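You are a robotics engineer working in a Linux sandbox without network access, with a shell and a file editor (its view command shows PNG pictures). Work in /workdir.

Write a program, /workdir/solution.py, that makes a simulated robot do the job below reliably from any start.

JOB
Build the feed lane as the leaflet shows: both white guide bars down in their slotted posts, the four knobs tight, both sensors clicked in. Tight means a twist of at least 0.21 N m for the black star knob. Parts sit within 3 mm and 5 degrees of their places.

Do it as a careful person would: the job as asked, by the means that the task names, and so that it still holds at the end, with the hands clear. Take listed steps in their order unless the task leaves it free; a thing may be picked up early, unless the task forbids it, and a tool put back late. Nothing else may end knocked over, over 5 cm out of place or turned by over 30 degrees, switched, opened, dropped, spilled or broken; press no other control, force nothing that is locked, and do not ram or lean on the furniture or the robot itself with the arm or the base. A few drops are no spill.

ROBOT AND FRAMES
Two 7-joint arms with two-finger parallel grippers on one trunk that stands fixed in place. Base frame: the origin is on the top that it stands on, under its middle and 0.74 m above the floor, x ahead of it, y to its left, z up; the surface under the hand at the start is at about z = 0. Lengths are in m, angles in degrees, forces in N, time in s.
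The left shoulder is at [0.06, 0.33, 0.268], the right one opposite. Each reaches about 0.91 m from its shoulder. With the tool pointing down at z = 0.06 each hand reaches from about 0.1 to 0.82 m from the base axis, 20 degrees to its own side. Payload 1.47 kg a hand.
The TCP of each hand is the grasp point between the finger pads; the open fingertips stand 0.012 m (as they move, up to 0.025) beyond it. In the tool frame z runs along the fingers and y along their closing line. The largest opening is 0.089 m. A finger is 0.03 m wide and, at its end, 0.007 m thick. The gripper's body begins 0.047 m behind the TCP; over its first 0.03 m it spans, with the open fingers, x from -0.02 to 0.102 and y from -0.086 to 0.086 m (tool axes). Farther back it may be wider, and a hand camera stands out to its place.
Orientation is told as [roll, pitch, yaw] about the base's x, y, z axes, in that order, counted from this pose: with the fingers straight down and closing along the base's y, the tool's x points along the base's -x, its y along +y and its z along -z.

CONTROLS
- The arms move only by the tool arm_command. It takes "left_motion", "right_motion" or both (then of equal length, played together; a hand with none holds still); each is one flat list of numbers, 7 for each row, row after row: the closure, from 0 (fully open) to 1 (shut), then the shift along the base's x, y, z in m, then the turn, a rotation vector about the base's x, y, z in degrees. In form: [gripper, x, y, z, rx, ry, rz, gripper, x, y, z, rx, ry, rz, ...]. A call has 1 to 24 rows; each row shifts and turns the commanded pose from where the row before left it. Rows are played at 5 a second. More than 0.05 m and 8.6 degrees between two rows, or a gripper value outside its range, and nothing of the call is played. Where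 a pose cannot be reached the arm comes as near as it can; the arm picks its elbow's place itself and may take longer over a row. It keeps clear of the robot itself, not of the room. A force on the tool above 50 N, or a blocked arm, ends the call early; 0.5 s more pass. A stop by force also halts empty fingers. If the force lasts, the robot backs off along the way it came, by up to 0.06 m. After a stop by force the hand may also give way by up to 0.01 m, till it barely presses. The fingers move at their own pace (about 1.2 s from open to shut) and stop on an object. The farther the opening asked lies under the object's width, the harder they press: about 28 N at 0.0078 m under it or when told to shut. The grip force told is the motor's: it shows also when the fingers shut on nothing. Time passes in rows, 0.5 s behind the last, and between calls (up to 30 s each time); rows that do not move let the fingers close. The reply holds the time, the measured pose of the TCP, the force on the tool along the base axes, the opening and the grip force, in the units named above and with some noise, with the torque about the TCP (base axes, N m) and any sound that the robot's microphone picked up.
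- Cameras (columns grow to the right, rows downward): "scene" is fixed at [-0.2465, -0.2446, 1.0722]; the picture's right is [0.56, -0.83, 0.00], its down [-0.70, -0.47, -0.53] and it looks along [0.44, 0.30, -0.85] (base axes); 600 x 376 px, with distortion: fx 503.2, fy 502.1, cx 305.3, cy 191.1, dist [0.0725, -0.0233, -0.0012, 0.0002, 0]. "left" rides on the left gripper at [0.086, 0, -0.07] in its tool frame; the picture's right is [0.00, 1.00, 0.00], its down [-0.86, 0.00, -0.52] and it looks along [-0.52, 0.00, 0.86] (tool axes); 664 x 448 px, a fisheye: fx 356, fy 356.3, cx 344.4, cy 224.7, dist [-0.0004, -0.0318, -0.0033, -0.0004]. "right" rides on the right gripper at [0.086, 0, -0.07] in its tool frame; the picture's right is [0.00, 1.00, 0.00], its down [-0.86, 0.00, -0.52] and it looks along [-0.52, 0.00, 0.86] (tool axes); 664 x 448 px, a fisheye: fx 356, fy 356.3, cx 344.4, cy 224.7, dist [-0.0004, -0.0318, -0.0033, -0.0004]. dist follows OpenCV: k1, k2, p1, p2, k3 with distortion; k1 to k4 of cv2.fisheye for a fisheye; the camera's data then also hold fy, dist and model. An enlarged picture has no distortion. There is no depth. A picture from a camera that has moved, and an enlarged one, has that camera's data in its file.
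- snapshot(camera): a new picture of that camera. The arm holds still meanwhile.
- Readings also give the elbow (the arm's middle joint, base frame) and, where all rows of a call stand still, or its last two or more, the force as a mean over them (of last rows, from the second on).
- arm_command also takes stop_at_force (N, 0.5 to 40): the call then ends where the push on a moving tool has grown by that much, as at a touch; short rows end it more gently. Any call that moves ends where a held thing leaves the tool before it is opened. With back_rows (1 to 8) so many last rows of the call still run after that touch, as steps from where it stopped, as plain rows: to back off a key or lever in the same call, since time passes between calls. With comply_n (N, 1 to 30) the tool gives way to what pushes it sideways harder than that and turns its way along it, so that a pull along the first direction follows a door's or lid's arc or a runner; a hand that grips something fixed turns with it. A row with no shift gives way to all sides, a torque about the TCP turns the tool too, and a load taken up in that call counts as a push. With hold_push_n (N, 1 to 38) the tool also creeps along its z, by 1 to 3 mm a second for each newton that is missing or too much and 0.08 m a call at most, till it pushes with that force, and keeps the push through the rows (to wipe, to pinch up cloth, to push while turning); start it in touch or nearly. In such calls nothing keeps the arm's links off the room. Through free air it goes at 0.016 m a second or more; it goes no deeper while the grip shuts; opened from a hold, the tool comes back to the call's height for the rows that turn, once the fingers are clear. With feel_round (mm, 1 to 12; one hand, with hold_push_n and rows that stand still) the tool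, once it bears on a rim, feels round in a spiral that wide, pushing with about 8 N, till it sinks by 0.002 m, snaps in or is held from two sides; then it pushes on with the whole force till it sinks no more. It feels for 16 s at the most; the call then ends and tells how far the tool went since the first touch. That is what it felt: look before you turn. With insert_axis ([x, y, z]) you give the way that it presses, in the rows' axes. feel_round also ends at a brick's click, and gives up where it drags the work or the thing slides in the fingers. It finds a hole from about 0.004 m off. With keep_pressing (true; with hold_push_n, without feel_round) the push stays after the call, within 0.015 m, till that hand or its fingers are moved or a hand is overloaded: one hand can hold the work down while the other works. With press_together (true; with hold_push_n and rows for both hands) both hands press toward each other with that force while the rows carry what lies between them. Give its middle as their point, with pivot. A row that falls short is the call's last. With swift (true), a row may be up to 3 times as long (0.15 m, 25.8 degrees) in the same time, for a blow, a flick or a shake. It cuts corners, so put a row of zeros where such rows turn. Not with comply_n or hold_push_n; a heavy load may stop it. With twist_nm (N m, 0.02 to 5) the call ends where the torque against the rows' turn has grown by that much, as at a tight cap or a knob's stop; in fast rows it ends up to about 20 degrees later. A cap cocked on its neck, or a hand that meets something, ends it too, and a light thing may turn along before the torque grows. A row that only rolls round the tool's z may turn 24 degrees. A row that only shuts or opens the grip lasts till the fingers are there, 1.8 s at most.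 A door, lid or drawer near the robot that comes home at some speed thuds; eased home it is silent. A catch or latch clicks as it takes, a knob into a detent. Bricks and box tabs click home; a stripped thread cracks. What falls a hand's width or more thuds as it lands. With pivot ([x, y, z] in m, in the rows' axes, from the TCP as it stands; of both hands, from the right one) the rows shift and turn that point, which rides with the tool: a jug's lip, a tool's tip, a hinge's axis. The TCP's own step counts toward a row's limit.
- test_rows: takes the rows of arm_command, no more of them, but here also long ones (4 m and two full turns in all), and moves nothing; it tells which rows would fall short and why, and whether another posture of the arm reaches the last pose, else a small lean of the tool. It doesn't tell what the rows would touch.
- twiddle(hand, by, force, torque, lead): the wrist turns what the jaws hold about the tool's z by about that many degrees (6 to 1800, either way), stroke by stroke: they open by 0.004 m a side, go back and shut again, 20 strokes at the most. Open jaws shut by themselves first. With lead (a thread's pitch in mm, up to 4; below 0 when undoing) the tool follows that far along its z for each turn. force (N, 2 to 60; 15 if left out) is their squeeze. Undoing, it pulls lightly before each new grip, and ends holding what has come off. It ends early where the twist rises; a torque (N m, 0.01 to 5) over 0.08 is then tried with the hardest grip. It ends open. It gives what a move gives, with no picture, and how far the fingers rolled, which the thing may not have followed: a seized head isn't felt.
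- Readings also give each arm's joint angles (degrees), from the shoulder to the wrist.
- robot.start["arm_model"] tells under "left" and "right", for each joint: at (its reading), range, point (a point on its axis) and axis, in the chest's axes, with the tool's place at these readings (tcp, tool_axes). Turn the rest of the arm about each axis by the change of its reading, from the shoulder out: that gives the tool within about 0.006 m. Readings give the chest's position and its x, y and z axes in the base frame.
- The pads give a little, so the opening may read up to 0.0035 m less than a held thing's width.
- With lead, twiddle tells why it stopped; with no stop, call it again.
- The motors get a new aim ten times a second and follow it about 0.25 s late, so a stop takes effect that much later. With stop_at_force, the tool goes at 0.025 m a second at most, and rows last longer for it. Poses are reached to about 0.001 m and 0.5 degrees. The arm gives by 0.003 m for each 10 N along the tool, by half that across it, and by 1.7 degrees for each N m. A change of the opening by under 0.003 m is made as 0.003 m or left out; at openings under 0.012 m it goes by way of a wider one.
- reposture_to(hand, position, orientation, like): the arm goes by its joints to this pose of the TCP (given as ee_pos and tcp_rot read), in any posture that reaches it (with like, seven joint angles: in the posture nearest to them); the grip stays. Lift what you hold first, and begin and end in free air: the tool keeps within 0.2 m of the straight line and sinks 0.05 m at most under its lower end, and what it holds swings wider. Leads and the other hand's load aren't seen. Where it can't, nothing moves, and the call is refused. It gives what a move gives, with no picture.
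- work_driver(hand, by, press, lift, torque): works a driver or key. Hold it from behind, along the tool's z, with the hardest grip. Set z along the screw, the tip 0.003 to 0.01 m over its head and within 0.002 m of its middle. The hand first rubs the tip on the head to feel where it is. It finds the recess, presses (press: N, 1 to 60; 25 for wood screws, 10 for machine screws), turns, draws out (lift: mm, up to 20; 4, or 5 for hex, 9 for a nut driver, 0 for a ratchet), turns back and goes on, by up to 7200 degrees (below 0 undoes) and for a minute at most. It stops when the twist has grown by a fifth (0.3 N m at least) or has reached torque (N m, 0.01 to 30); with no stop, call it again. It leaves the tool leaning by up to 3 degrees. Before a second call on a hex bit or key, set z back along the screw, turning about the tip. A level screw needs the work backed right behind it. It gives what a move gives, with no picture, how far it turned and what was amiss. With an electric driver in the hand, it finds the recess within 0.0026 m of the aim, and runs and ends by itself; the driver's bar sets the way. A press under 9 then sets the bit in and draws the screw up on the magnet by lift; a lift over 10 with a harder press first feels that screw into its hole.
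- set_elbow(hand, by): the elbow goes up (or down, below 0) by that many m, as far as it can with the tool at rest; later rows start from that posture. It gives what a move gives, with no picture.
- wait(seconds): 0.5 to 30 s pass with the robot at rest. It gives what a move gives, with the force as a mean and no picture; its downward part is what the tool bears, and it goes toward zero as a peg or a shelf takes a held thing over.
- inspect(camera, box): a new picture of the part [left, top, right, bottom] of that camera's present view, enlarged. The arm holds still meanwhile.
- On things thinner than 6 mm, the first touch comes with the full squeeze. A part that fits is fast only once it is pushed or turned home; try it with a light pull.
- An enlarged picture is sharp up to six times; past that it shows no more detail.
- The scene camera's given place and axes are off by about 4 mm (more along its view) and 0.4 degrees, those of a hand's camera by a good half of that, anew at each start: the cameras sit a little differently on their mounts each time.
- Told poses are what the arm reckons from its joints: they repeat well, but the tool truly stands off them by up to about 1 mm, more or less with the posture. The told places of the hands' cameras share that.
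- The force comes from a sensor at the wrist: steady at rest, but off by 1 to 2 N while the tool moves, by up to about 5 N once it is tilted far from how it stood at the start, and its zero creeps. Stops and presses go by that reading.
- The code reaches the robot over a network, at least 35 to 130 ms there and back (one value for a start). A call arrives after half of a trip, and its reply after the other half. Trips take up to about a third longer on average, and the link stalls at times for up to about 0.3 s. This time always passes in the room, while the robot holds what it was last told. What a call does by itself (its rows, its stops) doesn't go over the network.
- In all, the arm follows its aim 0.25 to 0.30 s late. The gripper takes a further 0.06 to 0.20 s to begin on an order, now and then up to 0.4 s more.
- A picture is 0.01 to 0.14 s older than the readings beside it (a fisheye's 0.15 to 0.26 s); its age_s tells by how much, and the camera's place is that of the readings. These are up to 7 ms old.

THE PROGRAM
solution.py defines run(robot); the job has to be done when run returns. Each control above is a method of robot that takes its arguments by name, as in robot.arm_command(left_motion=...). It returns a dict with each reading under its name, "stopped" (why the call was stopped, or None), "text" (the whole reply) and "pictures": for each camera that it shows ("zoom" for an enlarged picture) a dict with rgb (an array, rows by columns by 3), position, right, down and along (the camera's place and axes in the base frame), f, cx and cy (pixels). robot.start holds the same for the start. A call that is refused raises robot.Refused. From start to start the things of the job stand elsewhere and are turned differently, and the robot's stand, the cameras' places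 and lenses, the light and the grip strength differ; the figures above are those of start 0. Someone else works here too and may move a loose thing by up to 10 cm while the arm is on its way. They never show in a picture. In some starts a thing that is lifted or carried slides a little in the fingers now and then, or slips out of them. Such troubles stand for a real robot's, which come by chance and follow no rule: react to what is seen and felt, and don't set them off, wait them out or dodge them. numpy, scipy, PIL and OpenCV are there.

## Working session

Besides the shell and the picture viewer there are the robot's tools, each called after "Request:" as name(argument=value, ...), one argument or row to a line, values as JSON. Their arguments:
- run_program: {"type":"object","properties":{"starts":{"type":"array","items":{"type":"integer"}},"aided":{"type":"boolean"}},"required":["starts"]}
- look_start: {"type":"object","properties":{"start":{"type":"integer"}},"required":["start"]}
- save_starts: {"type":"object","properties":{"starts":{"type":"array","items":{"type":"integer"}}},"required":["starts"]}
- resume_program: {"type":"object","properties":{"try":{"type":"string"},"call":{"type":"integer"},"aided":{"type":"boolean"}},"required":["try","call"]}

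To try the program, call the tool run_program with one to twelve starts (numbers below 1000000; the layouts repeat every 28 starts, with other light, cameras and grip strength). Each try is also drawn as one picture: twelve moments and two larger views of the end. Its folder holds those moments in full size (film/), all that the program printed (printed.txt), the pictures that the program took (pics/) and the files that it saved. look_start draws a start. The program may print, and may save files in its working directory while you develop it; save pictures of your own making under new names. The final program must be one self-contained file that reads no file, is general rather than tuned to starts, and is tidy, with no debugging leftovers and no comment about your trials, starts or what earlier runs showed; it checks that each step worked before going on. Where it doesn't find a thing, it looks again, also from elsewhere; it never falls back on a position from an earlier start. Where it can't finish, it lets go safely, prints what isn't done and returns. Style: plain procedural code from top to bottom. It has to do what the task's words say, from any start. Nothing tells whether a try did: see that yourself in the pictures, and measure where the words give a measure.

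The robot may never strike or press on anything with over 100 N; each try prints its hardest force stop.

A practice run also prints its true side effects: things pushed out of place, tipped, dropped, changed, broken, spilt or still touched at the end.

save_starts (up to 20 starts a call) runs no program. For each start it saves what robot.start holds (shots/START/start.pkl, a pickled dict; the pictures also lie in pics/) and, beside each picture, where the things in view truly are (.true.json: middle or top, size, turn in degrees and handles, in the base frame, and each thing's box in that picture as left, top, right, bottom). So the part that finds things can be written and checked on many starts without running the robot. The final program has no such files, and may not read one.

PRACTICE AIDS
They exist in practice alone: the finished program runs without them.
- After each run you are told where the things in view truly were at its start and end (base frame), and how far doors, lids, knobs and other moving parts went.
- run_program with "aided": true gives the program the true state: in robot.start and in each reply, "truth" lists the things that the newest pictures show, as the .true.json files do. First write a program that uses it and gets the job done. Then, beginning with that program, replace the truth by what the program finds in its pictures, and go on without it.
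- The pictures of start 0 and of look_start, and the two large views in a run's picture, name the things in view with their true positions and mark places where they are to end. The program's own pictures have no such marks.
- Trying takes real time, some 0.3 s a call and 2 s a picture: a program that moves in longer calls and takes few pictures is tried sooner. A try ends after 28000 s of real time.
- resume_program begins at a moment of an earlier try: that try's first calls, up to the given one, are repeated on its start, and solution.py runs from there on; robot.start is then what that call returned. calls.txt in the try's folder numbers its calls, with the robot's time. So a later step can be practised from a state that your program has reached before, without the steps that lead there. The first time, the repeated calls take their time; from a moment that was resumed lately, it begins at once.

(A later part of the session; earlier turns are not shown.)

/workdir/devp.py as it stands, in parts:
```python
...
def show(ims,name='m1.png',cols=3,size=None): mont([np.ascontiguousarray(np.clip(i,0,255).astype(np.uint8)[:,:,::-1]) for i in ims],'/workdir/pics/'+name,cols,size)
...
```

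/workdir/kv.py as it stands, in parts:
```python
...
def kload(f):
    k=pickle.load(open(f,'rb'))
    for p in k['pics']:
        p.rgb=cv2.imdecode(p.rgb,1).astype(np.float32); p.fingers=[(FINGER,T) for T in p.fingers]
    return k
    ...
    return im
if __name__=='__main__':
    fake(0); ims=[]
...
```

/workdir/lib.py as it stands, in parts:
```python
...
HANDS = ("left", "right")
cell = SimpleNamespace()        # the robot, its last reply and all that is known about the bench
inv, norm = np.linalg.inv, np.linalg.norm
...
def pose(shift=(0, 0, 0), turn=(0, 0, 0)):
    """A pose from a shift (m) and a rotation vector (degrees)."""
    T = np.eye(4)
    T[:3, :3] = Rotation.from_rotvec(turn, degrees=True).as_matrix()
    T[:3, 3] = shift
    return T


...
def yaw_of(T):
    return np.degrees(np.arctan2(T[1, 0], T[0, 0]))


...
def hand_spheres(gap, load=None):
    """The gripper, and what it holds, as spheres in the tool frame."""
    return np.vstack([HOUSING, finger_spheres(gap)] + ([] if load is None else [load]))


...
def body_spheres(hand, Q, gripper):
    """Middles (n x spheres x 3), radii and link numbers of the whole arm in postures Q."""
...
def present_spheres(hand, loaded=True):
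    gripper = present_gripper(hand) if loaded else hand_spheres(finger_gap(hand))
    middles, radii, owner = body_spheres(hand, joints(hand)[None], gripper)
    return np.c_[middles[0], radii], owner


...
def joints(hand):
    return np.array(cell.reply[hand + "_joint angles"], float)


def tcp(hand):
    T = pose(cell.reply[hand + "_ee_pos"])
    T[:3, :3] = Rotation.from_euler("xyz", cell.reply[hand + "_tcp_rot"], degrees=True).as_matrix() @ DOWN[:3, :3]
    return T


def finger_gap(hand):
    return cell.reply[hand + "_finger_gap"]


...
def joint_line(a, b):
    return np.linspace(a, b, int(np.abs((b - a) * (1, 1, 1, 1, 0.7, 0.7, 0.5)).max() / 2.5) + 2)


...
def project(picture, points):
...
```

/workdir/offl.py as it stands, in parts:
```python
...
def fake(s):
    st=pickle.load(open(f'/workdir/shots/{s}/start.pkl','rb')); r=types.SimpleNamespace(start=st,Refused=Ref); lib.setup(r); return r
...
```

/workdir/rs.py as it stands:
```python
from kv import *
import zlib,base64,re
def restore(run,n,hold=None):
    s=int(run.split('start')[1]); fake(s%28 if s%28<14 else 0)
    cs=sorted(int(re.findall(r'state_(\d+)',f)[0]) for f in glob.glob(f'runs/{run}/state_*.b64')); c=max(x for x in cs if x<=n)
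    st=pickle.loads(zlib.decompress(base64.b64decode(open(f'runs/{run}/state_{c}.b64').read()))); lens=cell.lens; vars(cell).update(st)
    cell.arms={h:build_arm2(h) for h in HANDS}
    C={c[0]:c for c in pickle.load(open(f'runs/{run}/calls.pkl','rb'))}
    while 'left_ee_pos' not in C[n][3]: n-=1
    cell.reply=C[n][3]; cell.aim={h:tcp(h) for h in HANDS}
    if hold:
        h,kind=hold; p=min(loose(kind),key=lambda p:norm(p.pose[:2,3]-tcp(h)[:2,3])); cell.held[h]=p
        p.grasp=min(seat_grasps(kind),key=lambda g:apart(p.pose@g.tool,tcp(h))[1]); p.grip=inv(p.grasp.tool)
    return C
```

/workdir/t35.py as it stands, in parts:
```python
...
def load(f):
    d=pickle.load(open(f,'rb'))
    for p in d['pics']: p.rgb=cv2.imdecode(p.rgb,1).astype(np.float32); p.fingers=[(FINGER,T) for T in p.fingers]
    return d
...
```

Request:
run_program(
  starts=[6,16,19,7,13,17],
  aided=true,
)

```text
start 6: the program ran to its end; ended at 561 s after 428 calls; force stops 0; side effects: lane post0 was dropped, not set down; lane post2 was dropped, not set down; lane stop was dropped, not set down; lane post3 was dropped, not set down; picture: runs/023_start6/film.png
truly, at the start (base frame, m): green slide strip middle [0.385, -0.24, 0.008], turned -91.0 degrees; white guide bar middle [0.372, 0.022, 0.05], turned 3.0 degrees; blue bridge middle [0.355, 0.107, 0.006], turned 103.0 degrees; green slide strip middle [0.458, -0.245, 0.008], turned -81.0 degrees; white guide bar middle [0.402, -0.521, 0.05], turned -2.0 degrees; blue bridge middle [0.138, -0.483, 0.006], turned -11.0 degrees; slotted post middle [0.53, 0.132, 0.052], turned -47.0 degrees; slotted post middle [0.38, 0.2, 0.052], turned 18.0 degrees; slotted post middle [0.423, -0.74, 0.052], turned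 -133.0 degrees; slotted post middle [0.503, -0.603, 0.052], turned 105.0 degrees; red stop block middle [0.461, -0.06, 0.028], turned 48.0 degrees; orange sensor middle [0.335, -0.589, 0.013], turned 133.0 degrees; orange sensor middle [0.295, -0.68, 0.013], turned -157.0 degrees; black star knob middle [0.083, 0.07, 0.012], turned 116.0 degrees; black star knob middle [0.421, 0.266, 0.012], turned 54.0 degrees; black star knob middle [0.09, -0.669, 0.012], turned 177.0 degrees
truly, at the end (base frame, m): green slide strip middle [0.266, -0.249, 0.019], turned -90.0 degrees; white guide bar middle [0.372, 0.024, 0.05], turned 4.0 degrees; blue bridge middle [0.355, 0.107, 0.006], turned 103.0 degrees; green slide strip middle [0.305, -0.25, 0.019], turned -90.0 degrees; white guide bar middle [0.402, -0.521, 0.05], turned -2.0 degrees; blue bridge middle [0.138, -0.483, 0.006], turned -11.0 degrees; slotted post middle [0.442, 0.168, 0.017], turned 95.0 degrees; slotted post middle [0.38, 0.201, 0.052], turned 18.0 degrees; slotted post middle [0.426, -0.743, 0.052], turned -139.0 degrees; slotted post middle [0.588, -0.592, 0.017], turned 116.0 degrees; red stop block middle [0.493, -0.028, 0.011], turned 83.0 degrees; orange sensor middle [0.335, -0.589, 0.013], turned 133.0 degrees; orange sensor middle [0.295, -0.68, 0.013], turned -157.0 degrees; black star knob middle [0.091, 0.058, 0.014], turned 151.0 degrees; black star knob middle [0.088, -0.692, 0.014], turned 175.0 degrees; black star knob middle [0.04, -0.51, 0.014], turned 82.0 degrees
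1 said; 428 calls;  ['145:Trouble: the strip is not where it was seen.']

start 16: the program ran to its end; ended at 590 s after 421 calls; force stops 0; side effects: lane stop was dropped, not set down; lane post0 was dropped, not set down; lane post1 was dropped, not set down; lane post2 was dropped, not set down; picture: runs/023_start16/film.png
truly, at the start (base frame, m): green slide strip middle [0.383, 0.146, 0.008], turned -87.0 degrees; white guide bar middle [0.316, 0.426, 0.05], turned 7.0 degrees; blue bridge middle [0.574, 0.472, 0.006], turned 147.0 degrees; green slide strip middle [0.45, 0.226, 0.008], turned -91.0 degrees; white guide bar middle [0.35, -0.105, 0.05], turned 0.0 degrees; blue bridge middle [0.309, -0.219, 0.006], turned -143.0 degrees; slotted post middle [0.152, 0.577, 0.052], turned -23.0 degrees; slotted post middle [0.171, 0.255, 0.052], turned -130.0 degrees; slotted post middle [0.132, 0.11, 0.052], turned 74.0 degrees; slotted post middle [0.113, 0.021, 0.052], turned 139.0 degrees; red stop block middle [0.267, 0.54, 0.028], turned 148.0 degrees; orange sensor middle [0.163, -0.043, 0.013], turned 17.0 degrees; orange sensor middle [0.556, -0.161, 0.013], turned 159.0 degrees; black star knob middle [0.046, 0.422, 0.012], turned 155.0 degrees; black star knob middle [0.262, 0.605, 0.012], turned -137.0 degrees; black star knob middle [0.507, -0.246, 0.012], turned -53.0 degrees
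truly, at the end (base frame, m): green slide strip middle [0.305, 0.15, 0.019], turned -90.0 degrees; white guide bar middle [0.316, 0.426, 0.05], turned 7.0 degrees; blue bridge middle [0.574, 0.472, 0.006], turned 147.0 degrees; green slide strip middle [0.265, 0.15, 0.019], turned -90.0 degrees; white guide bar middle [0.35, -0.105, 0.05], turned 0.0 degrees; blue bridge middle [0.309, -0.219, 0.006], turned -143.0 degrees; slotted post middle [0.258, 0.562, 0.02], turned 71.0 degrees; slotted post middle [0.135, 0.214, 0.017], turned 118.0 degrees; slotted post middle [0.132, 0.113, 0.052], turned 78.0 degrees; slotted post middle [0.113, 0.021, 0.052], turned 139.0 degrees; red stop block middle [0.243, 0.501, 0.027], turned 150.0 degrees; orange sensor middle [0.154, 0.011, 0.013], turned -78.0 degrees; orange sensor middle [0.556, -0.161, 0.013], turned 159.0 degrees; black star knob middle [0.046, 0.422, 0.012], turned 155.0 degrees; black star knob middle [0.318, 0.583, 0.012], turned -152.0 degrees; black star knob middle [0.523, -0.234, 0.014], turned -66.0 degrees
1 said; 421 calls;  ['153:Trouble: the post is not where it was seen.']

start 19: the program ran to its end; ended at 759 s after 519 calls; force stops 0; side effects: lane stop was dropped, not set down; lane post0 was dropped, not set down; lane post3 was dropped, not set down; lane post2 was dropped, not set down; pressed on wallx- with the arm or base; picture: runs/023_start19/film.png
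truly, at the start (base frame, m): green slide strip middle [0.384, 0.177, 0.008], turned -88.0 degrees; white guide bar middle [0.298, 0.389, 0.05], turned 4.0 degrees; blue bridge middle [0.486, 0.454, 0.006], turned -88.0 degrees; green slide strip middle [0.44, 0.223, 0.008], turned -83.0 degrees; white guide bar middle [0.321, -0.103, 0.05], turned 4.0 degrees; blue bridge middle [0.418, -0.174, 0.006], turned -95.0 degrees; slotted post middle [0.374, 0.583, 0.052], turned 10.0 degrees; slotted post middle [0.247, 0.453, 0.052], turned -149.0 degrees; slotted post middle [0.352, -0.257, 0.052], turned 166.0 degrees; slotted post middle [0.578, -0.129, 0.052], turned 64.0 degrees; red stop block middle [0.499, 0.541, 0.028], turned 105.0 degrees; orange sensor middle [0.445, 0.065, 0.013], turned 11.0 degrees; orange sensor middle [0.407, -0.335, 0.013], turned 165.0 degrees; black star knob middle [0.277, 0.636, 0.012], turned -133.0 degrees; black star knob middle [0.157, 0.612, 0.012], turned -146.0 degrees; black star knob middle [0.2, -0.321, 0.012], turned 0.0 degrees
truly, at the end (base frame, m): green slide strip middle [0.305, 0.15, 0.019], turned -90.0 degrees; white guide bar middle [0.298, 0.389, 0.05], turned 4.0 degrees; blue bridge middle [0.486, 0.454, 0.006], turned -88.0 degrees; green slide strip middle [0.265, 0.15, 0.019], turned -90.0 degrees; white guide bar middle [0.182, -0.14, 0.05], turned -45.0 degrees; blue bridge middle [0.418, -0.174, 0.006], turned -95.0 degrees; slotted post middle [0.288, 0.531, 0.017], turned -93.0 degrees; slotted post middle [0.247, 0.453, 0.052], turned -150.0 degrees; slotted post middle [0.365, -0.259, 0.052], turned 176.0 degrees; slotted post middle [0.596, -0.062, 0.023], turned 80.0 degrees; red stop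 block middle [0.536, 0.591, 0.011], turned -48.0 degrees; orange sensor middle [0.497, 0.128, 0.013], turned -174.0 degrees; orange sensor middle [0.407, -0.335, 0.013], turned 165.0 degrees; black star knob middle [0.316, 0.662, 0.012], turned 34.0 degrees; black star knob middle [0.19, 0.755, 0.014], turned 155.0 degrees; black star knob middle [0.157, -0.309, 0.012], turned 141.0 degrees
6 said; 519 calls; 132:Trouble: the sensor is not where it was seen. | 167:Trouble: the arm fell short of its aim. | 181:Trouble: the arm fell short of its aim. | 193:Trouble: stopped in row 2 (right hand): the arm was blocked (forea | 214:Trouble: the bar is not where it was seen. ['256:Trouble: stopped in row 3 (left hand): the arm was blocked (forearm on something outside); the commanded pose is now the measured one.']

start 7: the program ran to its end; ended at 641 s after 441 calls; force stops 0; side effects: lane post1 was dropped, not set down; lane post2 was dropped, not set down; lane stop was dropped, not set down; lane post3 was dropped, not set down; picture: runs/023_start7/film.png
truly, at the start (base frame, m): green slide strip middle [0.394, -0.225, 0.008], turned -91.0 degrees; white guide bar middle [0.329, -0.026, 0.05], turned -8.0 degrees; blue bridge middle [0.438, 0.109, 0.006], turned -99.0 degrees; green slide strip middle [0.469, -0.256, 0.008], turned -89.0 degrees; white guide bar middle [0.366, -0.537, 0.05], turned -1.0 degrees; blue bridge middle [0.421, -0.642, 0.006], turned 91.0 degrees; slotted post middle [0.143, 0.089, 0.052], turned -34.0 degrees; slotted post middle [0.247, 0.235, 0.052], turned -4.0 degrees; slotted post middle [0.271, -0.647, 0.052], turned -96.0 degrees; slotted post middle [0.566, -0.625, 0.052], turned 173.0 degrees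; red stop block middle [0.269, 0.053, 0.028], turned -18.0 degrees; orange sensor middle [0.041, -0.443, 0.013], turned 113.0 degrees; orange sensor middle [0.188, -0.405, 0.013], turned -147.0 degrees; black star knob middle [0.233, 0.166, 0.012], turned 36.0 degrees; black star knob middle [0.487, 0.188, 0.012], turned 61.0 degrees; black star knob middle [0.437, -0.723, 0.012], turned -104.0 degrees
truly, at the end (base frame, m): green slide strip middle [0.305, -0.25, 0.019], turned -90.0 degrees; white guide bar middle [0.329, -0.026, 0.05], turned -8.0 degrees; blue bridge middle [0.438, 0.109, 0.006], turned -99.0 degrees; green slide strip middle [0.266, -0.25, 0.019], turned -90.0 degrees; white guide bar middle [0.366, -0.537, 0.05], turned -1.0 degrees; blue bridge middle [0.421, -0.642, 0.006], turned 91.0 degrees; slotted post middle [0.143, 0.089, 0.052], turned -34.0 degrees; slotted post middle [0.322, 0.288, 0.02], turned -46.0 degrees; slotted post middle [0.283, -0.693, 0.02], turned -180.0 degrees; slotted post middle [0.657, -0.625, 0.02], turned -27.0 degrees; red stop block middle [0.263, 0.134, 0.011], turned -106.0 degrees; orange sensor middle [0.041, -0.443, 0.013], turned 113.0 degrees; orange sensor middle [0.386, 0.036, 0.013], turned 22.0 degrees; black star knob middle [0.23, 0.192, 0.014], turned 6.0 degrees; black star knob middle [0.452, 0.284, 0.014], turned -59.0 degrees; black star knob middle [0.437, -0.724, 0.012], turned -88.0 degrees
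0 said; 441 calls;  []

start 13: the program ran to its end; ended at 567 s after 374 calls; force stops 0; side effects: lane post2 was dropped, not set down; lane post0 was dropped, not set down; lane post1 was dropped, not set down; lane stop was dropped, not set down; picture: runs/023_start13/film.png
truly, at the start (base frame, m): green slide strip middle [0.395, -0.112, 0.008], turned -96.0 degrees; white guide bar middle [0.314, 0.081, 0.05], turned -4.0 degrees; blue bridge middle [0.077, 0.129, 0.006], turned 128.0 degrees; green slide strip middle [0.457, -0.159, 0.008], turned 87.0 degrees; white guide bar middle [0.28, -0.395, 0.05], turned 3.0 degrees; blue bridge middle [0.438, -0.555, 0.006], turned 7.0 degrees; slotted post middle [0.276, 0.276, 0.052], turned 118.0 degrees; slotted post middle [0.172, -0.015, 0.052], turned 12.0 degrees; slotted post middle [0.246, -0.481, 0.052], turned 53.0 degrees; slotted post middle [0.169, -0.149, 0.052], turned -104.0 degrees; red stop block middle [0.537, 0.151, 0.028], turned 119.0 degrees; orange sensor middle [0.17, -0.319, 0.013], turned 136.0 degrees; orange sensor middle [0.369, -0.554, 0.013], turned 82.0 degrees; black star knob middle [0.479, 0.23, 0.012], turned 33.0 degrees; black star knob middle [0.218, 0.197, 0.012], turned 107.0 degrees; black star knob middle [0.349, -0.452, 0.012], turned 44.0 degrees
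truly, at the end (base frame, m): 
0 said; 374 calls;  []

start 17: the program ran to its end; ended at 553 s after 401 calls; force stops 0; side effects: lane post1 was dropped, not set down; lane post2 was dropped, not set down; lane stop was dropped, not set down; lane post0 was dropped, not set down; picture: runs/023_start17/film.png
truly, at the start (base frame, m): green slide strip middle [0.4, 0.055, 0.008], turned -89.0 degrees; white guide bar middle [0.349, 0.312, 0.05], turned 3.0 degrees; blue bridge middle [0.504, 0.483, 0.006], turned 163.0 degrees; green slide strip middle [0.47, 0.091, 0.008], turned -84.0 degrees; white guide bar middle [0.351, -0.211, 0.05], turned -1.0 degrees; blue bridge middle [0.588, -0.26, 0.006], turned -87.0 degrees; slotted post middle [0.23, 0.376, 0.052], turned 163.0 degrees; slotted post middle [0.3, 0.445, 0.052], turned 110.0 degrees; slotted post middle [0.336, -0.498, 0.052], turned -56.0 degrees; slotted post middle [0.05, -0.185, 0.052], turned 45.0 degrees; red stop block middle [0.396, 0.242, 0.028], turned 120.0 degrees; orange sensor middle [0.388, -0.099, 0.013], turned -100.0 degrees; orange sensor middle [0.398, -0.166, 0.013], turned 14.0 degrees; black star knob middle [0.156, 0.179, 0.012], turned 77.0 degrees; black star knob middle [0.358, 0.418, 0.012], turned -118.0 degrees; black star knob middle [0.271, -0.276, 0.012], turned 80.0 degrees
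truly, at the end (base frame, m): green slide strip middle [0.265, 0.05, 0.019], turned -90.0 degrees; white guide bar middle [0.349, 0.312, 0.05], turned 2.0 degrees; blue bridge middle [0.504, 0.483, 0.006], turned 163.0 degrees; green slide strip middle [0.304, 0.05, 0.019], turned -90.0 degrees; white guide bar middle [0.351, -0.211, 0.05], turned -1.0 degrees; blue bridge middle [0.588, -0.26, 0.006], turned -87.0 degrees; slotted post middle [0.229, 0.377, 0.052], turned 158.0 degrees; slotted post middle [0.352, 0.372, 0.02], turned 98.0 degrees; slotted post middle [0.369, -0.592, 0.02], turned 93.0 degrees; slotted post middle [0.05, -0.185, 0.052], turned 45.0 degrees; red stop block middle [0.453, 0.212, 0.011], turned -98.0 degrees; orange sensor middle [0.406, -0.015, 0.013], turned -160.0 degrees; orange sensor middle [0.398, -0.166, 0.013], turned 14.0 degrees; black star knob middle [0.161, 0.241, 0.012], turned -50.0 degrees; black star knob middle [0.458, 0.395, 0.012], turned -62.0 degrees; black star knob middle [0.271, -0.276, 0.012], turned 95.0 degrees
0 said; 401 calls;  []
```

```bash
cd /workdir; for s in 6 16 7 13 17; do echo "== $s"; grep -E "push|relay|ahead|Trouble|DROP|TEST|seat strip|SHORT|set down" runs/023_start$s/log.txt | cut -c1-150; done; echo == 19; grep -vE "new |base|locate|pressed|  at|sank|checkpoint" runs/023_start19/log.txt | cut -c1-220
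```

```text
== 6
[117 159s] seat strip [ 0.459 -0.566  0.118] [-0.03 -1.56 -0.09] 0.749 [0.12  0.161 0.208]
[117 159s] push strip right [ 0.383 -0.238  0.008] [0.007 0.084 0.   ] [-0.64   0.056 -0.766] 40.0 1.75
[126 179s] pushed False [ 6.51 84.31  0.74] [ 0.2 -0.3  0.1]
[134 189s] relay strip right [ 0.388 -0.157  0.008] [0.19  0.11  0.008] 15.0 2.83
[145 206s] Trouble: the strip is not where it was seen.
[153 217s] relay strip right [ 0.387 -0.156  0.008] [0.19  0.11  0.008] 15.0 2.85
[178 254s] set down [ 0.336  0.383 -1.476]
[213 298s] seat strip [0.733 0.4   0.072] [ 0.04 -1.59  0.01] 0.737 [0.119 0.156 0.207]
[236 330s] DROP knob [0.421 0.266] [0.436 0.217 0.012] -13.0 180 [0.032, 0.028, 0.024] [0.0, 0.024]
[261 358s] DROP post [0.522 0.115] [0.442 0.168 0.017] 95.0 90 [0.04, 0.034, 0.105] [0.0, 0.034]
[288 389s] DROP knob [ 0.091 -0.669] [ 0.088 -0.692  0.014] 175.0 90 [0.032, 0.028, 0.024] [0.0, 0.028]
[322 438s] DROP knob [0.09  0.075] [0.091 0.058 0.014] 151.0 90 [0.032, 0.028, 0.024] [-0.007, 0.035]
[348 467s] DROP block [ 0.46  -0.059] [ 0.493 -0.028  0.011] 83.0 90 [0.022, 0.054, 0.055] [0.0, 0.022]
[375 499s] DROP post [ 0.524 -0.603] [ 0.588 -0.592  0.017] 116.0 90 [0.04, 0.034, 0.105] [0.0, 0.034]
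[400 528s] DROP post [ 0.426 -0.741] [ 0.426 -0.743  0.052] -139.0 0 [0.04, 0.034, 0.105] [0.0, 0.105]
[428 561s] DROP not in view knob [ 0.062 -0.604  0.   ]
== 16
[146 199s] seat strip [-0.12  -0.205 -0.442] [-0.17 -1.62 -0.06] 0.676 [0.122 0.163 0.212]
[146 199s] relay post right [0.353 0.029 0.067] [ 0.415 -0.195  0.052] 6.67 0.0
[153 216s] Trouble: the post is not where it was seen.
[155 219s] push strip left [0.382 0.144 0.008] [0.001 0.124 0.   ] [-0.003 -0.342 -0.94 ] 20.0 0.496
[163 242s] pushed False [  0.1  124.36   0.28] [-0.3 -0.6 -0.1]
[169 249s] relay strip left [0.386 0.265 0.008] [0.445 0.15  0.008] 0.0 0.839
[190 279s] set down [ 0.634  0.08  -0.533]
[223 320s] seat strip [ 0.616 -0.234 -0.098] [-0.18 -1.64  0.06] 0.683 [0.122 0.157 0.211]
[245 354s] DROP knob [ 0.507 -0.246] [ 0.523 -0.234  0.014] -66.0 90 [0.032, 0.028, 0.024] [0.0, 0.028]
[276 398s] DROP post [0.172 0.277] [0.135 0.214 0.017] 118.0 90 [0.04, 0.034, 0.105] [0.0, 0.034]
[303 431s] DROP knob [0.263 0.605] [0.263 0.605 0.012] -152.0 0 [0.032, 0.028, 0.024] [0.0, 0.024]
[343 495s] DROP not in view knob [ 0.179 -0.199  0.   ]
[366 528s] DROP block [0.267 0.54 ] [0.243 0.501 0.027] 150.0 90 [0.022, 0.054, 0.055] [0.0, 0.054]
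[391 557s] DROP post [0.171 0.579] [0.258 0.562 0.02 ] 71.0 90 [0.04, 0.034, 0.105] [0.0, 0.04]
[417 587s] DROP post [0.131 0.112] [0.132 0.113 0.052] 78.0 0 [0.04, 0.034, 0.105] [0.0, 0.105]
== 7
[130 181s] seat strip [0.58  0.055 0.012] [ 0.06 -1.68  0.08] 0.727 [0.12  0.158 0.209]
[160 213s] seat strip [ 0.598 -0.367  0.337] [-0.02 -1.75 -0.13] 0.718 [0.12  0.163 0.212]
[160 213s] ahead sensor [ 0.188 -0.406  0.013]
[160 213s] push sensor right [ 0.188 -0.406  0.013] [-0.034  0.     0.   ] [-0.604 -0.342 -0.72 ] 43.96 1.121
[167 246s] pushed True [-27.48   0.25   2.01] [ 0.4 -0.3  0.1]
[177 256s] ahead sensor [ 0.175 -0.408  0.013]
[177 256s] push sensor right [ 0.175 -0.408  0.013] [-0.036  0.     0.   ] [-0.604 -0.342 -0.72 ] 43.96 2.64
[183 298s] pushed True [-26.71   0.42   2.21] [0.2 0.3 2.4]
[193 308s] ahead sensor [ 0.165 -0.411  0.013]
[193 308s] relay sensor right [ 0.165 -0.411  0.013] [0.385 0.035 0.013] 0.0 15.35
[222 372s] set down [-0.214  0.152  0.341]
[249 414s] DROP knob [0.487 0.19 ] [0.452 0.284 0.014] -59.0 90 [0.032, 0.028, 0.024] [0.0, 0.028]
[274 443s] DROP post [ 0.584 -0.615] [ 0.657 -0.625  0.02 ] -27.0 90 [0.04, 0.034, 0.105] [0.0, 0.04]
[301 474s] DROP knob [ 0.437 -0.724] [ 0.437 -0.724  0.012] -88.0 0 [0.032, 0.028, 0.024] [0.0, 0.024]
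[332 514s] DROP knob [0.24  0.172] [0.23  0.192 0.014] 6.0 90 [0.032, 0.028, 0.024] [0.0, 0.028]
[358 546s] DROP block [0.268 0.055] [0.263 0.134 0.011] -106.0 90 [0.022, 0.054, 0.055] [0.0, 0.022]
[385 579s] DROP post [ 0.28  -0.628] [ 0.283 -0.693  0.02 ] -180.0 90 [0.04, 0.034, 0.105] [0.0, 0.04]
[409 606s] DROP post [0.246 0.234] [0.322 0.288 0.02 ] -46.0 90 [0.04, 0.034, 0.105] [0.0, 0.04]
[437 639s] DROP knob [ 0.064 -0.534] [ 0.045 -0.559  0.014] 46.0 65 [0.032, 0.028, 0.024] [-0.003, 0.032]
== 13
[114 168s] seat strip [ 0.132 -0.591  0.004] [ 0.007 -1.129 -0.249] 0.746 [0.122 0.169 0.218]
[145 218s] seat strip [ 0.556 -0.686  0.059] [ 0.014 -1.15   0.079] 0.743 [0.123 0.168 0.217]
[145 218s] ahead sensor [ 0.172 -0.318  0.013]
[145 218s] relay bar right [ 0.28  -0.395  0.049] [ 0.445 -0.135  0.049] 0.4 2.11
[165 274s] set down [-0.33  -0.123 -0.459]
[168 279s] ahead sensor [ 0.172 -0.318  0.013]
[190 338s] DROP knob [0.478 0.231] [0.517 0.166 0.014] 29.0 90 [0.032, 0.028, 0.024] [0.0, 0.028]
[216 369s] DROP post [0.264 0.29 ] [0.283 0.375 0.02 ] -117.0 90 [0.04, 0.034, 0.105] [0.0, 0.04]
[242 402s] DROP knob [ 0.349 -0.451] [ 0.399 -0.463  0.012] 94.0 180 [0.032, 0.028, 0.024] [0.0, 0.024]
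[269 435s] DROP not in view knob [ 0.253 -0.567  0.   ]
[291 464s] DROP block [0.538 0.149] [0.575 0.177 0.027] 129.0 90 [0.022, 0.054, 0.055] [0.0, 0.054]
[316 493s] DROP post [ 0.266 -0.483] [ 0.324 -0.417  0.02 ] 167.0 90 [0.04, 0.034, 0.105] [0.0, 0.04]
[341 522s] DROP post [ 0.171 -0.015] [ 0.172 -0.014  0.052] 7.0 0 [0.04, 0.034, 0.105] [0.0, 0.105]
[374 567s] DROP not in view knob [0.229 0.201 0.   ]
== 17
[116 155s] seat strip [ 0.627 -0.199 -0.18 ] [-0.106 -1.457 -0.033] 0.673 [0.122 0.163 0.209]
[148 200s] seat strip [-0.535 -0.675 -0.191] [ 0.028 -1.26  -0.029] 0.814 [0.119 0.159 0.202]
[148 200s] ahead sensor [ 0.388 -0.099  0.013]
[148 200s] push sensor left [ 0.388 -0.099  0.013] [0.038 0.141 0.   ] [-0.166 -0.621 -0.766] 40.0 0.309
[163 232s] ahead sensor [ 0.388 -0.099  0.013]
[163 232s] push sensor left [ 0.388 -0.099  0.013] [0.027 0.102 0.   ] [-0.487 -0.495 -0.72 ] 43.96 0.067
[170 257s] pushed False [ 26.79 103.02  -0.39] [0.3 0.8 1.2]
[200 301s] DROP knob [0.359 0.418] [0.458 0.395 0.012] -62.0 0 [0.032, 0.028, 0.024] [0.0, 0.024]
[226 331s] DROP post [ 0.334 -0.518] [ 0.369 -0.592  0.02 ] 93.0 90 [0.04, 0.034, 0.105] [0.0, 0.04]
[262 378s] DROP knob [ 0.271 -0.276] [ 0.271 -0.276  0.012] 95.0 0 [0.032, 0.028, 0.024] [0.0, 0.024]
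[296 428s] DROP knob [0.158 0.187] [0.161 0.241 0.012] -50.0 180 [0.032, 0.028, 0.024] [0.0, 0.024]
[321 456s] DROP block [0.397 0.242] [0.453 0.212 0.011] -98.0 90 [0.022, 0.054, 0.055] [0.0, 0.022]
[346 483s] DROP post [0.312 0.429] [0.352 0.372 0.02 ] 98.0 90 [0.04, 0.034, 0.105] [0.0, 0.04]
[370 510s] DROP post [0.229 0.377] [0.229 0.377 0.052] 158.0 0 [0.04, 0.034, 0.105] [0.0, 0.105]
[401 553s] DROP not in view knob [ 0.087 -0.111  0.   ]
== 19
[19 29s] mount left [1.65 1.49 2.34] [0.285 0.151 0.   ] 4
[36 54s] mount right [-0.73  1.02  1.86] [0.285 0.15  0.   ] 4
[77 113s] sure [0.445 0.065 0.013] [ 0.981  0.192 -0.001] 1.039 0.6
[82 117s] sure [ 0.406 -0.335  0.013] [-0.967  0.254  0.   ] 1.13 0.652
[82 117s] plan strip left [0.44  0.223 0.008] 0 0.024 0.219
[93 133s] grip 17.9 [-0.399 -0.369  0.392] [ 0.31 -0.21  0.6 ]
[101 141s] in hand [-0.118  0.334  0.568] [-0.047  0.39  -0.097] [0.598 0.594] [0.64  0.613 0.675]
[113 155s] seat strip [ 0.174 -0.047 -0.196] [-0.11 -1.81 -0.19] 0.663 [0.121 0.162 0.205]
[113 155s] push strip left [0.384 0.178 0.008] [ 0.006 -0.059  0.   ] [-0.64  -0.064 -0.766] 40.0 1.6
[120 172s] pushed False [  6.11 -58.55  -0.16] [0.3 1.4 2. ]
[126 180s] relay sensor left [0.445 0.065 0.013] [ 0.25  -0.21   0.013] 0.0 1.74
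[132 193s] Trouble: the sensor is not where it was seen.
[136 199s] relay bar right [ 0.322 -0.103  0.049] [0.13  0.15  0.049] 0.15 2.96
[148 222s] grip 22.1 [ 0.712 -0.406 -0.164] [ 0.28 -0.55  1.12]
[163 252s] in hand [-0.    -0.272  1.327] [-0.02 -2.37  0.23] [0.832 0.84 ] [1.    0.845 0.849]
[166 254s] in hand [ 0.  -0.2 -1.9] [ -0.05 -18.73   0.17] [0.135 0.734] [0.992 0.812 0.812]
[167 256s] SHORT [-53.5 -40.1 124.5  97.2  26.9  79.4 153.1] [ 3.36  9.72 20.04] [ 2.3 -1.5 35.8] 
[167 256s] Trouble: the arm fell short of its aim.
[177 272s] in hand [  0.     0.43 -10.11] [ 0.15 -4.19 -0.28] [0.505 0.904] [0.997 0.904 0.904]
[180 275s] in hand [ 0.   -0.07  2.5 ] [-0.06 18.82  0.18] [0.1   0.788] [0.999 0.867 0.867]
[181 277s] SHORT [ 33.4  15.9  48.2 127.7 -19.6  34.4   6.2] [ 5.5  10.35 16.89] [10.   5.3 24.3] 
[181 277s] Trouble: the arm fell short of its aim.
[189 290s] in hand [  0.    -0.32 -10.11] [ -0.03 -11.2   -0.03] [0.191 0.911] [0.998 0.91  0.91 ]
[192 292s] in hand [-0.     0.044 -0.165] [-0.001 -0.13   0.029] [0.837 0.835] [1.    0.873 0.875]
[193 292s]    <arm_command stopped: stopped in row 2 (right hand): the arm was blocked (forearm on something outside); the commanded pose is now the measured one>
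[193 296s] Trouble: stopped in row 2 (right hand): the arm was blocked (forearm on something outside); the commanded pose is now the measured one.
[202 308s] in hand [ 0.    -0.073 -0.144] [-0.036  0.05   0.074] [0.901 0.901] [1.    0.899 0.902]
[205 311s] in hand [-0.     0.165  0.055] [ 0.064  0.058 -0.109] [0.816 0.816] [1.    0.851 0.853]
[207 314s] set down [ 0.064  0.487 -0.173]
[210 319s] relay bar right [ 0.32  -0.104  0.049] [0.13  0.15  0.049] 0.342 3.82
[214 328s] Trouble: the bar is not where it was seen.
[216 332s] push strip left [0.385 0.122 0.008] [-0.004 -0.086  0.   ] [-0.  0. -1.] 0.0 0.692
[229 361s] pushed False [ -4.35 -85.94   0.34] [0.5 0.9 0.3]
[235 368s] relay bar left [ 0.31  -0.102  0.049] [0.13  0.15  0.049] 0.482 4.81
[245 391s] grip 22.1 [ 0.282  0.037 -0.144] [0.57 1.35 0.96]
[252 400s] in hand [0.    0.021 0.398] [-0.001 -0.782  0.178] [0.801 0.804] [1.    0.828 0.801]
[255 402s] in hand [-0.     0.013 -1.336] [ -0.01 -18.96   0.07] [0.407 0.789] [0.992 0.848 0.838]
[256 402s]    <arm_command stopped: stopped in row 3 (left hand): the arm was blocked (forearm on something outside); the commanded pose is now the measured one>
[256 404s] Trouble: stopped in row 3 (left hand): the arm was blocked (forearm on something outside); the commanded pose is now the measured one.
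[264 417s] in hand [ 0.    0.42 -6.18] [ 0.14 -3.81 -0.27] [0.552 0.859] [0.996 0.854 0.863]
[267 419s] in hand [-0.     0.142  0.193] [ 0.075 -0.051 -0.137] [0.793 0.79 ] [0.999 0.837 0.831]
[269 423s] set down [ 0.371  0.384 -0.176]
[273 429s] relay strip right [0.382 0.042 0.008] [0.445 0.15  0.008] 0.0 0.962
[287 455s] grip 17.9 [-0.107  0.41   0.527] [-1.18  1.08  3.13]
[293 461s] in hand [-0.48 -0.59  1.5 ] [0.06 3.52 0.57] [0.65  0.725] [0.844 0.684 0.83 ]
[296 463s] in hand [-0.545  1.176  0.112] [-0.115  0.719 -0.323] [0.649 0.65 ] [0.748 0.606 0.701]
[298 467s] set down [ 0.088 -0.268 -1.423]
[301 472s] plan strip left [0.445 0.15  0.008] 1 0.0 0.0
[313 491s] grip 17.9 [-0.444  0.171 -0.125] [ 0.4  -0.17  0.5 ]
[321 500s] in hand [-0.58   0.079  1.297] [-0.01  3.65 -0.02] [0.591 0.597] [0.543 0.673 0.356]
[333 514s] seat strip [ 0.554 -0.274  0.025] [-0.05 -1.86 -0.03] 0.681 [0.12  0.153 0.208]
[344 534s] grip 31.3 [-0.063 -0.12   0.149] [ 0.35 -0.08  0.99]
[348 540s]    <heard thud >
[355 548s] DROP knob [0.276 0.636] [0.316 0.662 0.012] 34.0 180 [0.032, 0.028, 0.024] [0.0, 0.024]
[369 565s] grip 34.0 [-0.039 -0.289 -0.656] [ 0.21 -0.32  0.24]
[374 572s]    <heard thud >
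[379 578s] DROP post [ 0.576 -0.148] [ 0.596 -0.062  0.023] 80.0 90 [0.04, 0.034, 0.105] [0.003, 0.043]
[397 602s] grip 27.6 [0.118 0.537 0.677] [-0.2   0.06  0.58]
[401 608s]    <heard thud >
[411 622s] DROP knob [ 0.2   -0.321] [ 0.157 -0.309  0.012] 141.0 180 [0.032, 0.028, 0.024] [0.0, 0.024]
[427 646s] grip 32.0 [ 0.192 -0.042  0.056] [0.73 0.03 0.57]
[439 661s] DROP knob [0.149 0.613] [0.19  0.755 0.014] 155.0 90 [0.032, 0.028, 0.024] [-0.007, 0.035]
[454 680s] grip 22.1 [-0.197 -0.236 -0.064] [ 0.71 -0.22  0.7 ]
[459 686s]    <heard thud >
[464 692s] DROP block [0.5   0.541] [0.536 0.591 0.011] -48.0 90 [0.022, 0.054, 0.055] [0.0, 0.022]
[480 711s] grip 34.0 [-0.151 -0.083 -0.424] [ 0.76 -0.69  0.8 ]
[485 718s]    <heard thud >
[490 724s] DROP post [0.366 0.566] [0.288 0.531 0.017] -93.0 90 [0.04, 0.034, 0.105] [0.0, 0.034]
[506 745s] grip 34.0 [-0.068  0.095 -0.229] [-0.49 -0.69  0.55]
[510 751s]    <heard thud >
[515 757s] DROP post [ 0.352 -0.257] [ 0.365 -0.259  0.052] 176.0 0 [0.04, 0.034, 0.105] [0.0, 0.105]
[519 759s] no pick knob
[519 759s] end 698 s real 75 s cpu
```

```bash
cd /workdir; cat > t45.py <<'EOF'
from rs import *
C=restore('023_start19',193)
for n,h in ((192,'right'),(193,'right'),(255,'left'),(256,'left'),(167,'right'),(181,'right')):
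    m=n
    while 'left_ee_pos' not in C[m][3]: m-=1
    cell.reply=C[m][3]; S,own=present_spheres(h,False); k=np.argmin(S[:,0]-S[:,3])
    print(n,joints(h),tcp(h)[:3,3],round(yaw_of(tcp(h))),'minx',S[k,0]-S[k,3],S[k],own[k],cell.reply[h+'_elbow'])
# the least x ever reached in other runs
for run in sorted(glob.glob('runs/021_*')+glob.glob('runs/018_*')+glob.glob('runs/023_*')):
    try: C=restore(run[5:],300)
    except Exception as e: continue
    best=(1,)
    for n,c in C.items():
        if 'left_ee_pos' in c[3] and c[1]=='reposture_to':
            cell.reply=c[3]; cell.held={h:None for h in HANDS}; h=c[2]['hand']; S,own=present_spheres(h,False); k=np.argmin(S[:,0]-S[:,3])
            best=min(best,(round(S[k,0]-S[k,3],3),n,h,round(S[k,2],2)))
    print(run[5:],round(cell.plate[0,3],3),best,end=' | ')
EOF
OMP_NUM_THREADS=1 python3 t45.py
```

```text
192 [ 14.3 -52.8   3.2 179.4  25.4  50.9 -89.7] [ 0.25  -0.218  0.11 ] 90 minx -0.1879841641708414 [-0.144 -0.35   0.486  0.044] 3 [-0.136, -0.3771, 0.487]
193 [ 22.6 -52.4 -10.4 180.1  10.3  47.8 -79.4] [ 0.252 -0.225  0.105] 89 minx -0.17464067594283855 [-0.13  -0.384  0.456  0.045] 3 [-0.1209, -0.4159, 0.4879]
255 [118.3 -83.5 -51.  171.7 -50.8  88.1  21.4] [0.131 0.149 0.13 ] -90 minx -0.05491557704107432 [-0.007  0.366  0.268  0.048] 2 [0.2322, 0.564, 0.334]
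256 [ 112.5 -111.6  -58.8  178.6  -62.9  102.4   19.7] [0.135 0.153 0.122] -90 minx -0.05821397046052919 [-0.01   0.359  0.268  0.048] 2 [0.2089, 0.574, 0.186]
167 [-53.5 -40.1 124.5  97.2  26.9  79.4 153.1] [0.133 0.16  0.116] -90 minx -0.10153689280131191 [-0.057 -0.164  0.451  0.045] 3 [-0.0309, -0.1339, 0.473]
181 [ 33.4  15.9  48.2 127.7 -19.6  34.4   6.2] [0.136 0.165 0.106] 89 minx -0.029836640639793702 [ 0.018 -0.267  0.268  0.048] 2 [0.1339, -0.235, 0.5399]
```

View /workdir/runs/023_start19/film.png

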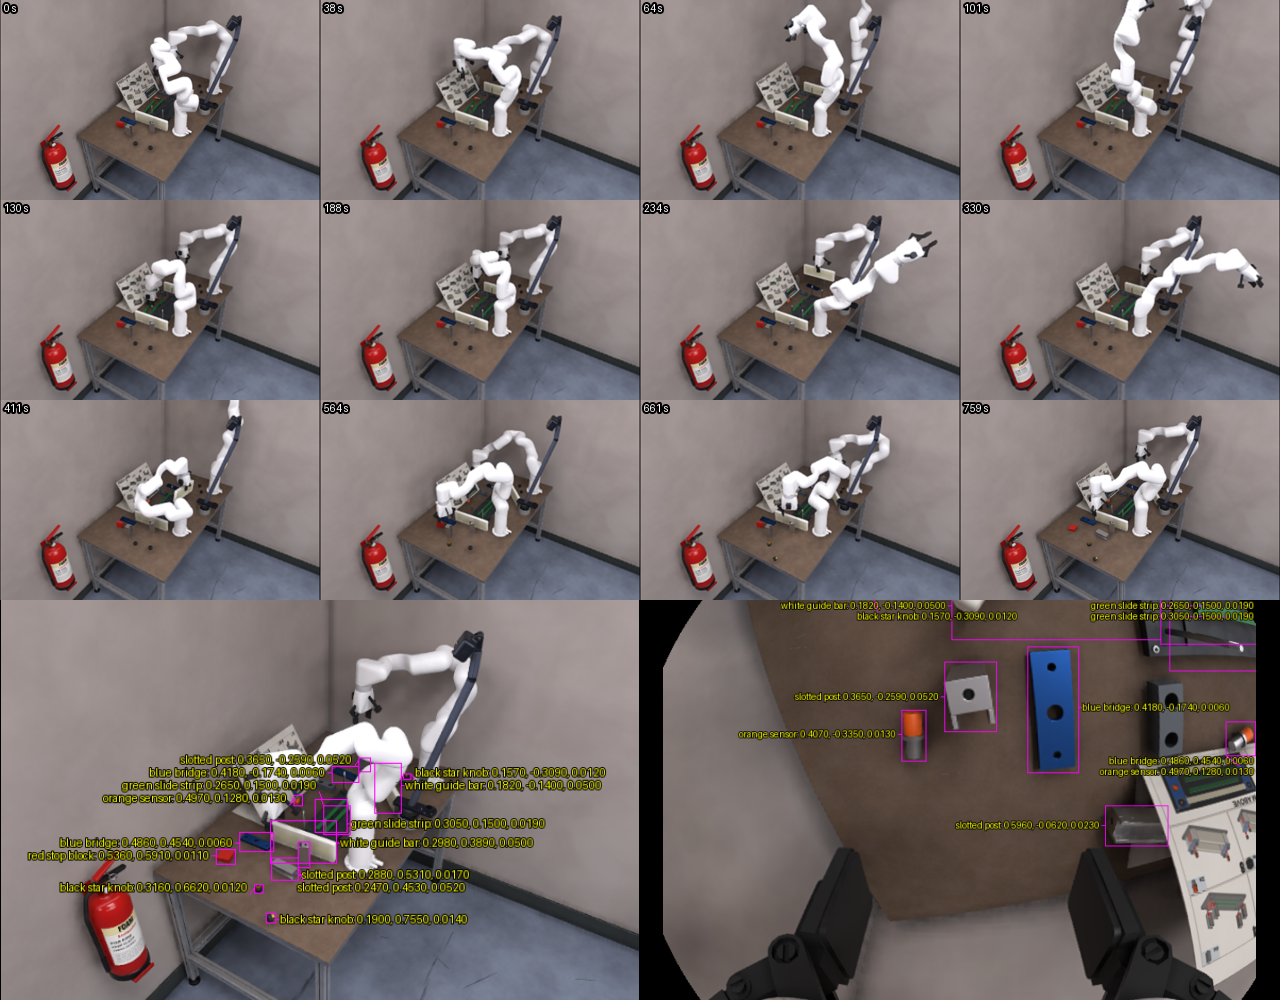

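```bash
cd /workdir; cat > t45.py <<'EOF'
from rs import *
import sys
for run in sys.argv[1:]:
    C=restore(run,300); out=[]; last={}
    for n,c in sorted(C.items()):
        if 'left_ee_pos' not in c[3]: continue
        cell.reply=c[3]; cell.held={h:None for h in HANDS}
        for h in HANDS:
            q=joints(h)
            if h in last and np.abs(q-last[h]).max()>1:
                Q=joint_line(last[h],q); M,r,own=body_spheres(h,Q,hand_spheres(finger_gap(h)))
                gx=cell.wall_x-M[...,0]-r; gy=M[...,1]-r-cell.wall_y
                out.append((round(min(gx.min(),gy.min()),3),'x' if gx.min()<gy.min() else 'y',n,c[1],h,int(own[np.argmin(np.minimum(gx,gy).min(0))]),q))
            last[h]=q
    print(run,cell.wall_x,cell.wall_y)
    for o in sorted(out,key=lambda o:o[0])[:5]: print('  ',*o)
EOF
OMP_NUM_THREADS=1 python3 t45.py 023_start19 021_start19 023_start16; sed -n 190,196p runs/023_start19/calls.txt | cut -c1-250;  sed -n 255,258p runs/023_start19/calls.txt | cut -c1-250
```

```text
023_start19 0.729853911263276 -0.5446978899443652
   0.006 y 197 arm_command right 4 [ 22.6 -61.8  -7.4 157.6   9.2  78.8 -71.3]
   0.006 y 198 reposture_to right 4 [ 19.6 -46.5 -12.8 148.    8.3  79.7 -86.6]
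   0.013 y 196 arm_command right 4 [ 22.  -56.4  -9.6 178.2   9.7  53.5 -77.8]
   0.016 y 193 arm_command right 4 [ 22.6 -52.4 -10.4 180.1  10.3  47.8 -79.4]
   0.029 y 199 reposture_to right 4 [  33.7  -31.5   -2.3  136.7    4.    75.1 -127.9]
021_start19 0.7299447474709722 -0.5446202350093375
   0.04 y 576 reposture_to right 3 [ 127.5  -35.4    8.6   85.7  -17.   123.  -168.6]
   0.04 y 577 reposture_to right 3 [ 128.7  -10.4   18.7   72.6  -10.    89.1 -148.4]
   0.043 y 796 reposture_to right 4 [  34.   -32.5    4.8  149.1    3.3   63.4 -143.4]
   0.044 y 68 reposture_to right 4 [ 66.7 -29.8  42.   48.9   7.5  57.1  -0.2]
   0.044 y 69 reposture_to right 4 [ 69.9 -18.6  21.4  52.1   1.5  56.6  19.2]
023_start16 0.7296138427359642 -0.5449064685607727
   0.039 y 66 reposture_to right 7 [157.1  -5.2  30.2  29.1   1.1  79.9 -72.1]
   0.039 y 67 reposture_to right 7 [142.2  -2.9  23.   29.4  -2.4  68.6 -49.7]
   0.049 y 40 reposture_to right 6 [ 133.3  -24.5   18.5   36.5  -40.5   67.  -161. ]
   0.049 y 41 reposture_to right 6 [ 157.    24.8    5.    50.3   -2.8   59.9 -107.8]
   0.055 y 340 reposture_to right 4 [ 47.  -28.1   0.3 123.4   0.1  99.7 -27.9]
190 292.1 s arm_command
191 292.2 s snapshot
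192 292.3 s inspect
193 295.7 s arm_command
194 297.2 s arm_command
195 298.7 s arm_command
196 299.9 s arm_command
255 402.4 s inspect
256 403.9 s arm_command
257 405.4 s arm_command
258 406.9 s arm_command
```

```bash
cd /workdir; grep -h "in hand" runs/021_*/log.txt runs/018_*/log.txt | python3 -c "
import sys,re,numpy as np
v=[np.linalg.norm(np.array(re.findall(r'\[(.*?)\]',l)[2].split(),float)) for l in sys.stdin]; print(len(v),np.sort(v)[-25:].round(1))"
cat > t46.py <<'EOF'
from kv import *
def drops(kinds):
    for run in sorted(glob.glob('runs/023_*')):
        for n,kind,t in pickle.load(open(run+'/truths.pkl','rb')):
            if kind in kinds: yield run[5:],n,kind,t,kload(f'{run}/k_{n:04d}_drop.pkl')
if __name__=='__main__':
    fake(0); ims=[]
    for run,n,kind,t,k in drops(sys.argv[1:]):
        if t['tilt']<10 or len(k['pics'])<3: continue
        p=k['pics'][2]; u=project(p,t['centre']); r=int((0.028 if kind=='knob' else .07)*p.f[0]/norm(p.pose[:3,3]-t['centre']))
        im=cv2.resize(cv2.getRectSubPix(p.rgb,(2*r,2*r),tuple(map(float,u))),(270,270),interpolation=cv2.INTER_CUBIC)*1.5
        cv2.putText(im,f'{run[9:]} {n} t{t["tilt"]}',(3,14),0,.5,(255,255,0),1); ims.append(im)
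    show(ims,cols=5)
EOF
python3 t46.py knob; cp pics/m1.png pics/m2.png;  python3 t46.py post block
```

```text
409 [ 2.6  2.6  2.7  2.7  2.8  2.8  2.9  2.9  2.9  2.9  3.1  4.   4.1  4.6
  4.7  4.8  5.7  8.1  8.1  8.8 10.3 10.6 17.3 21.3 25.4]
```

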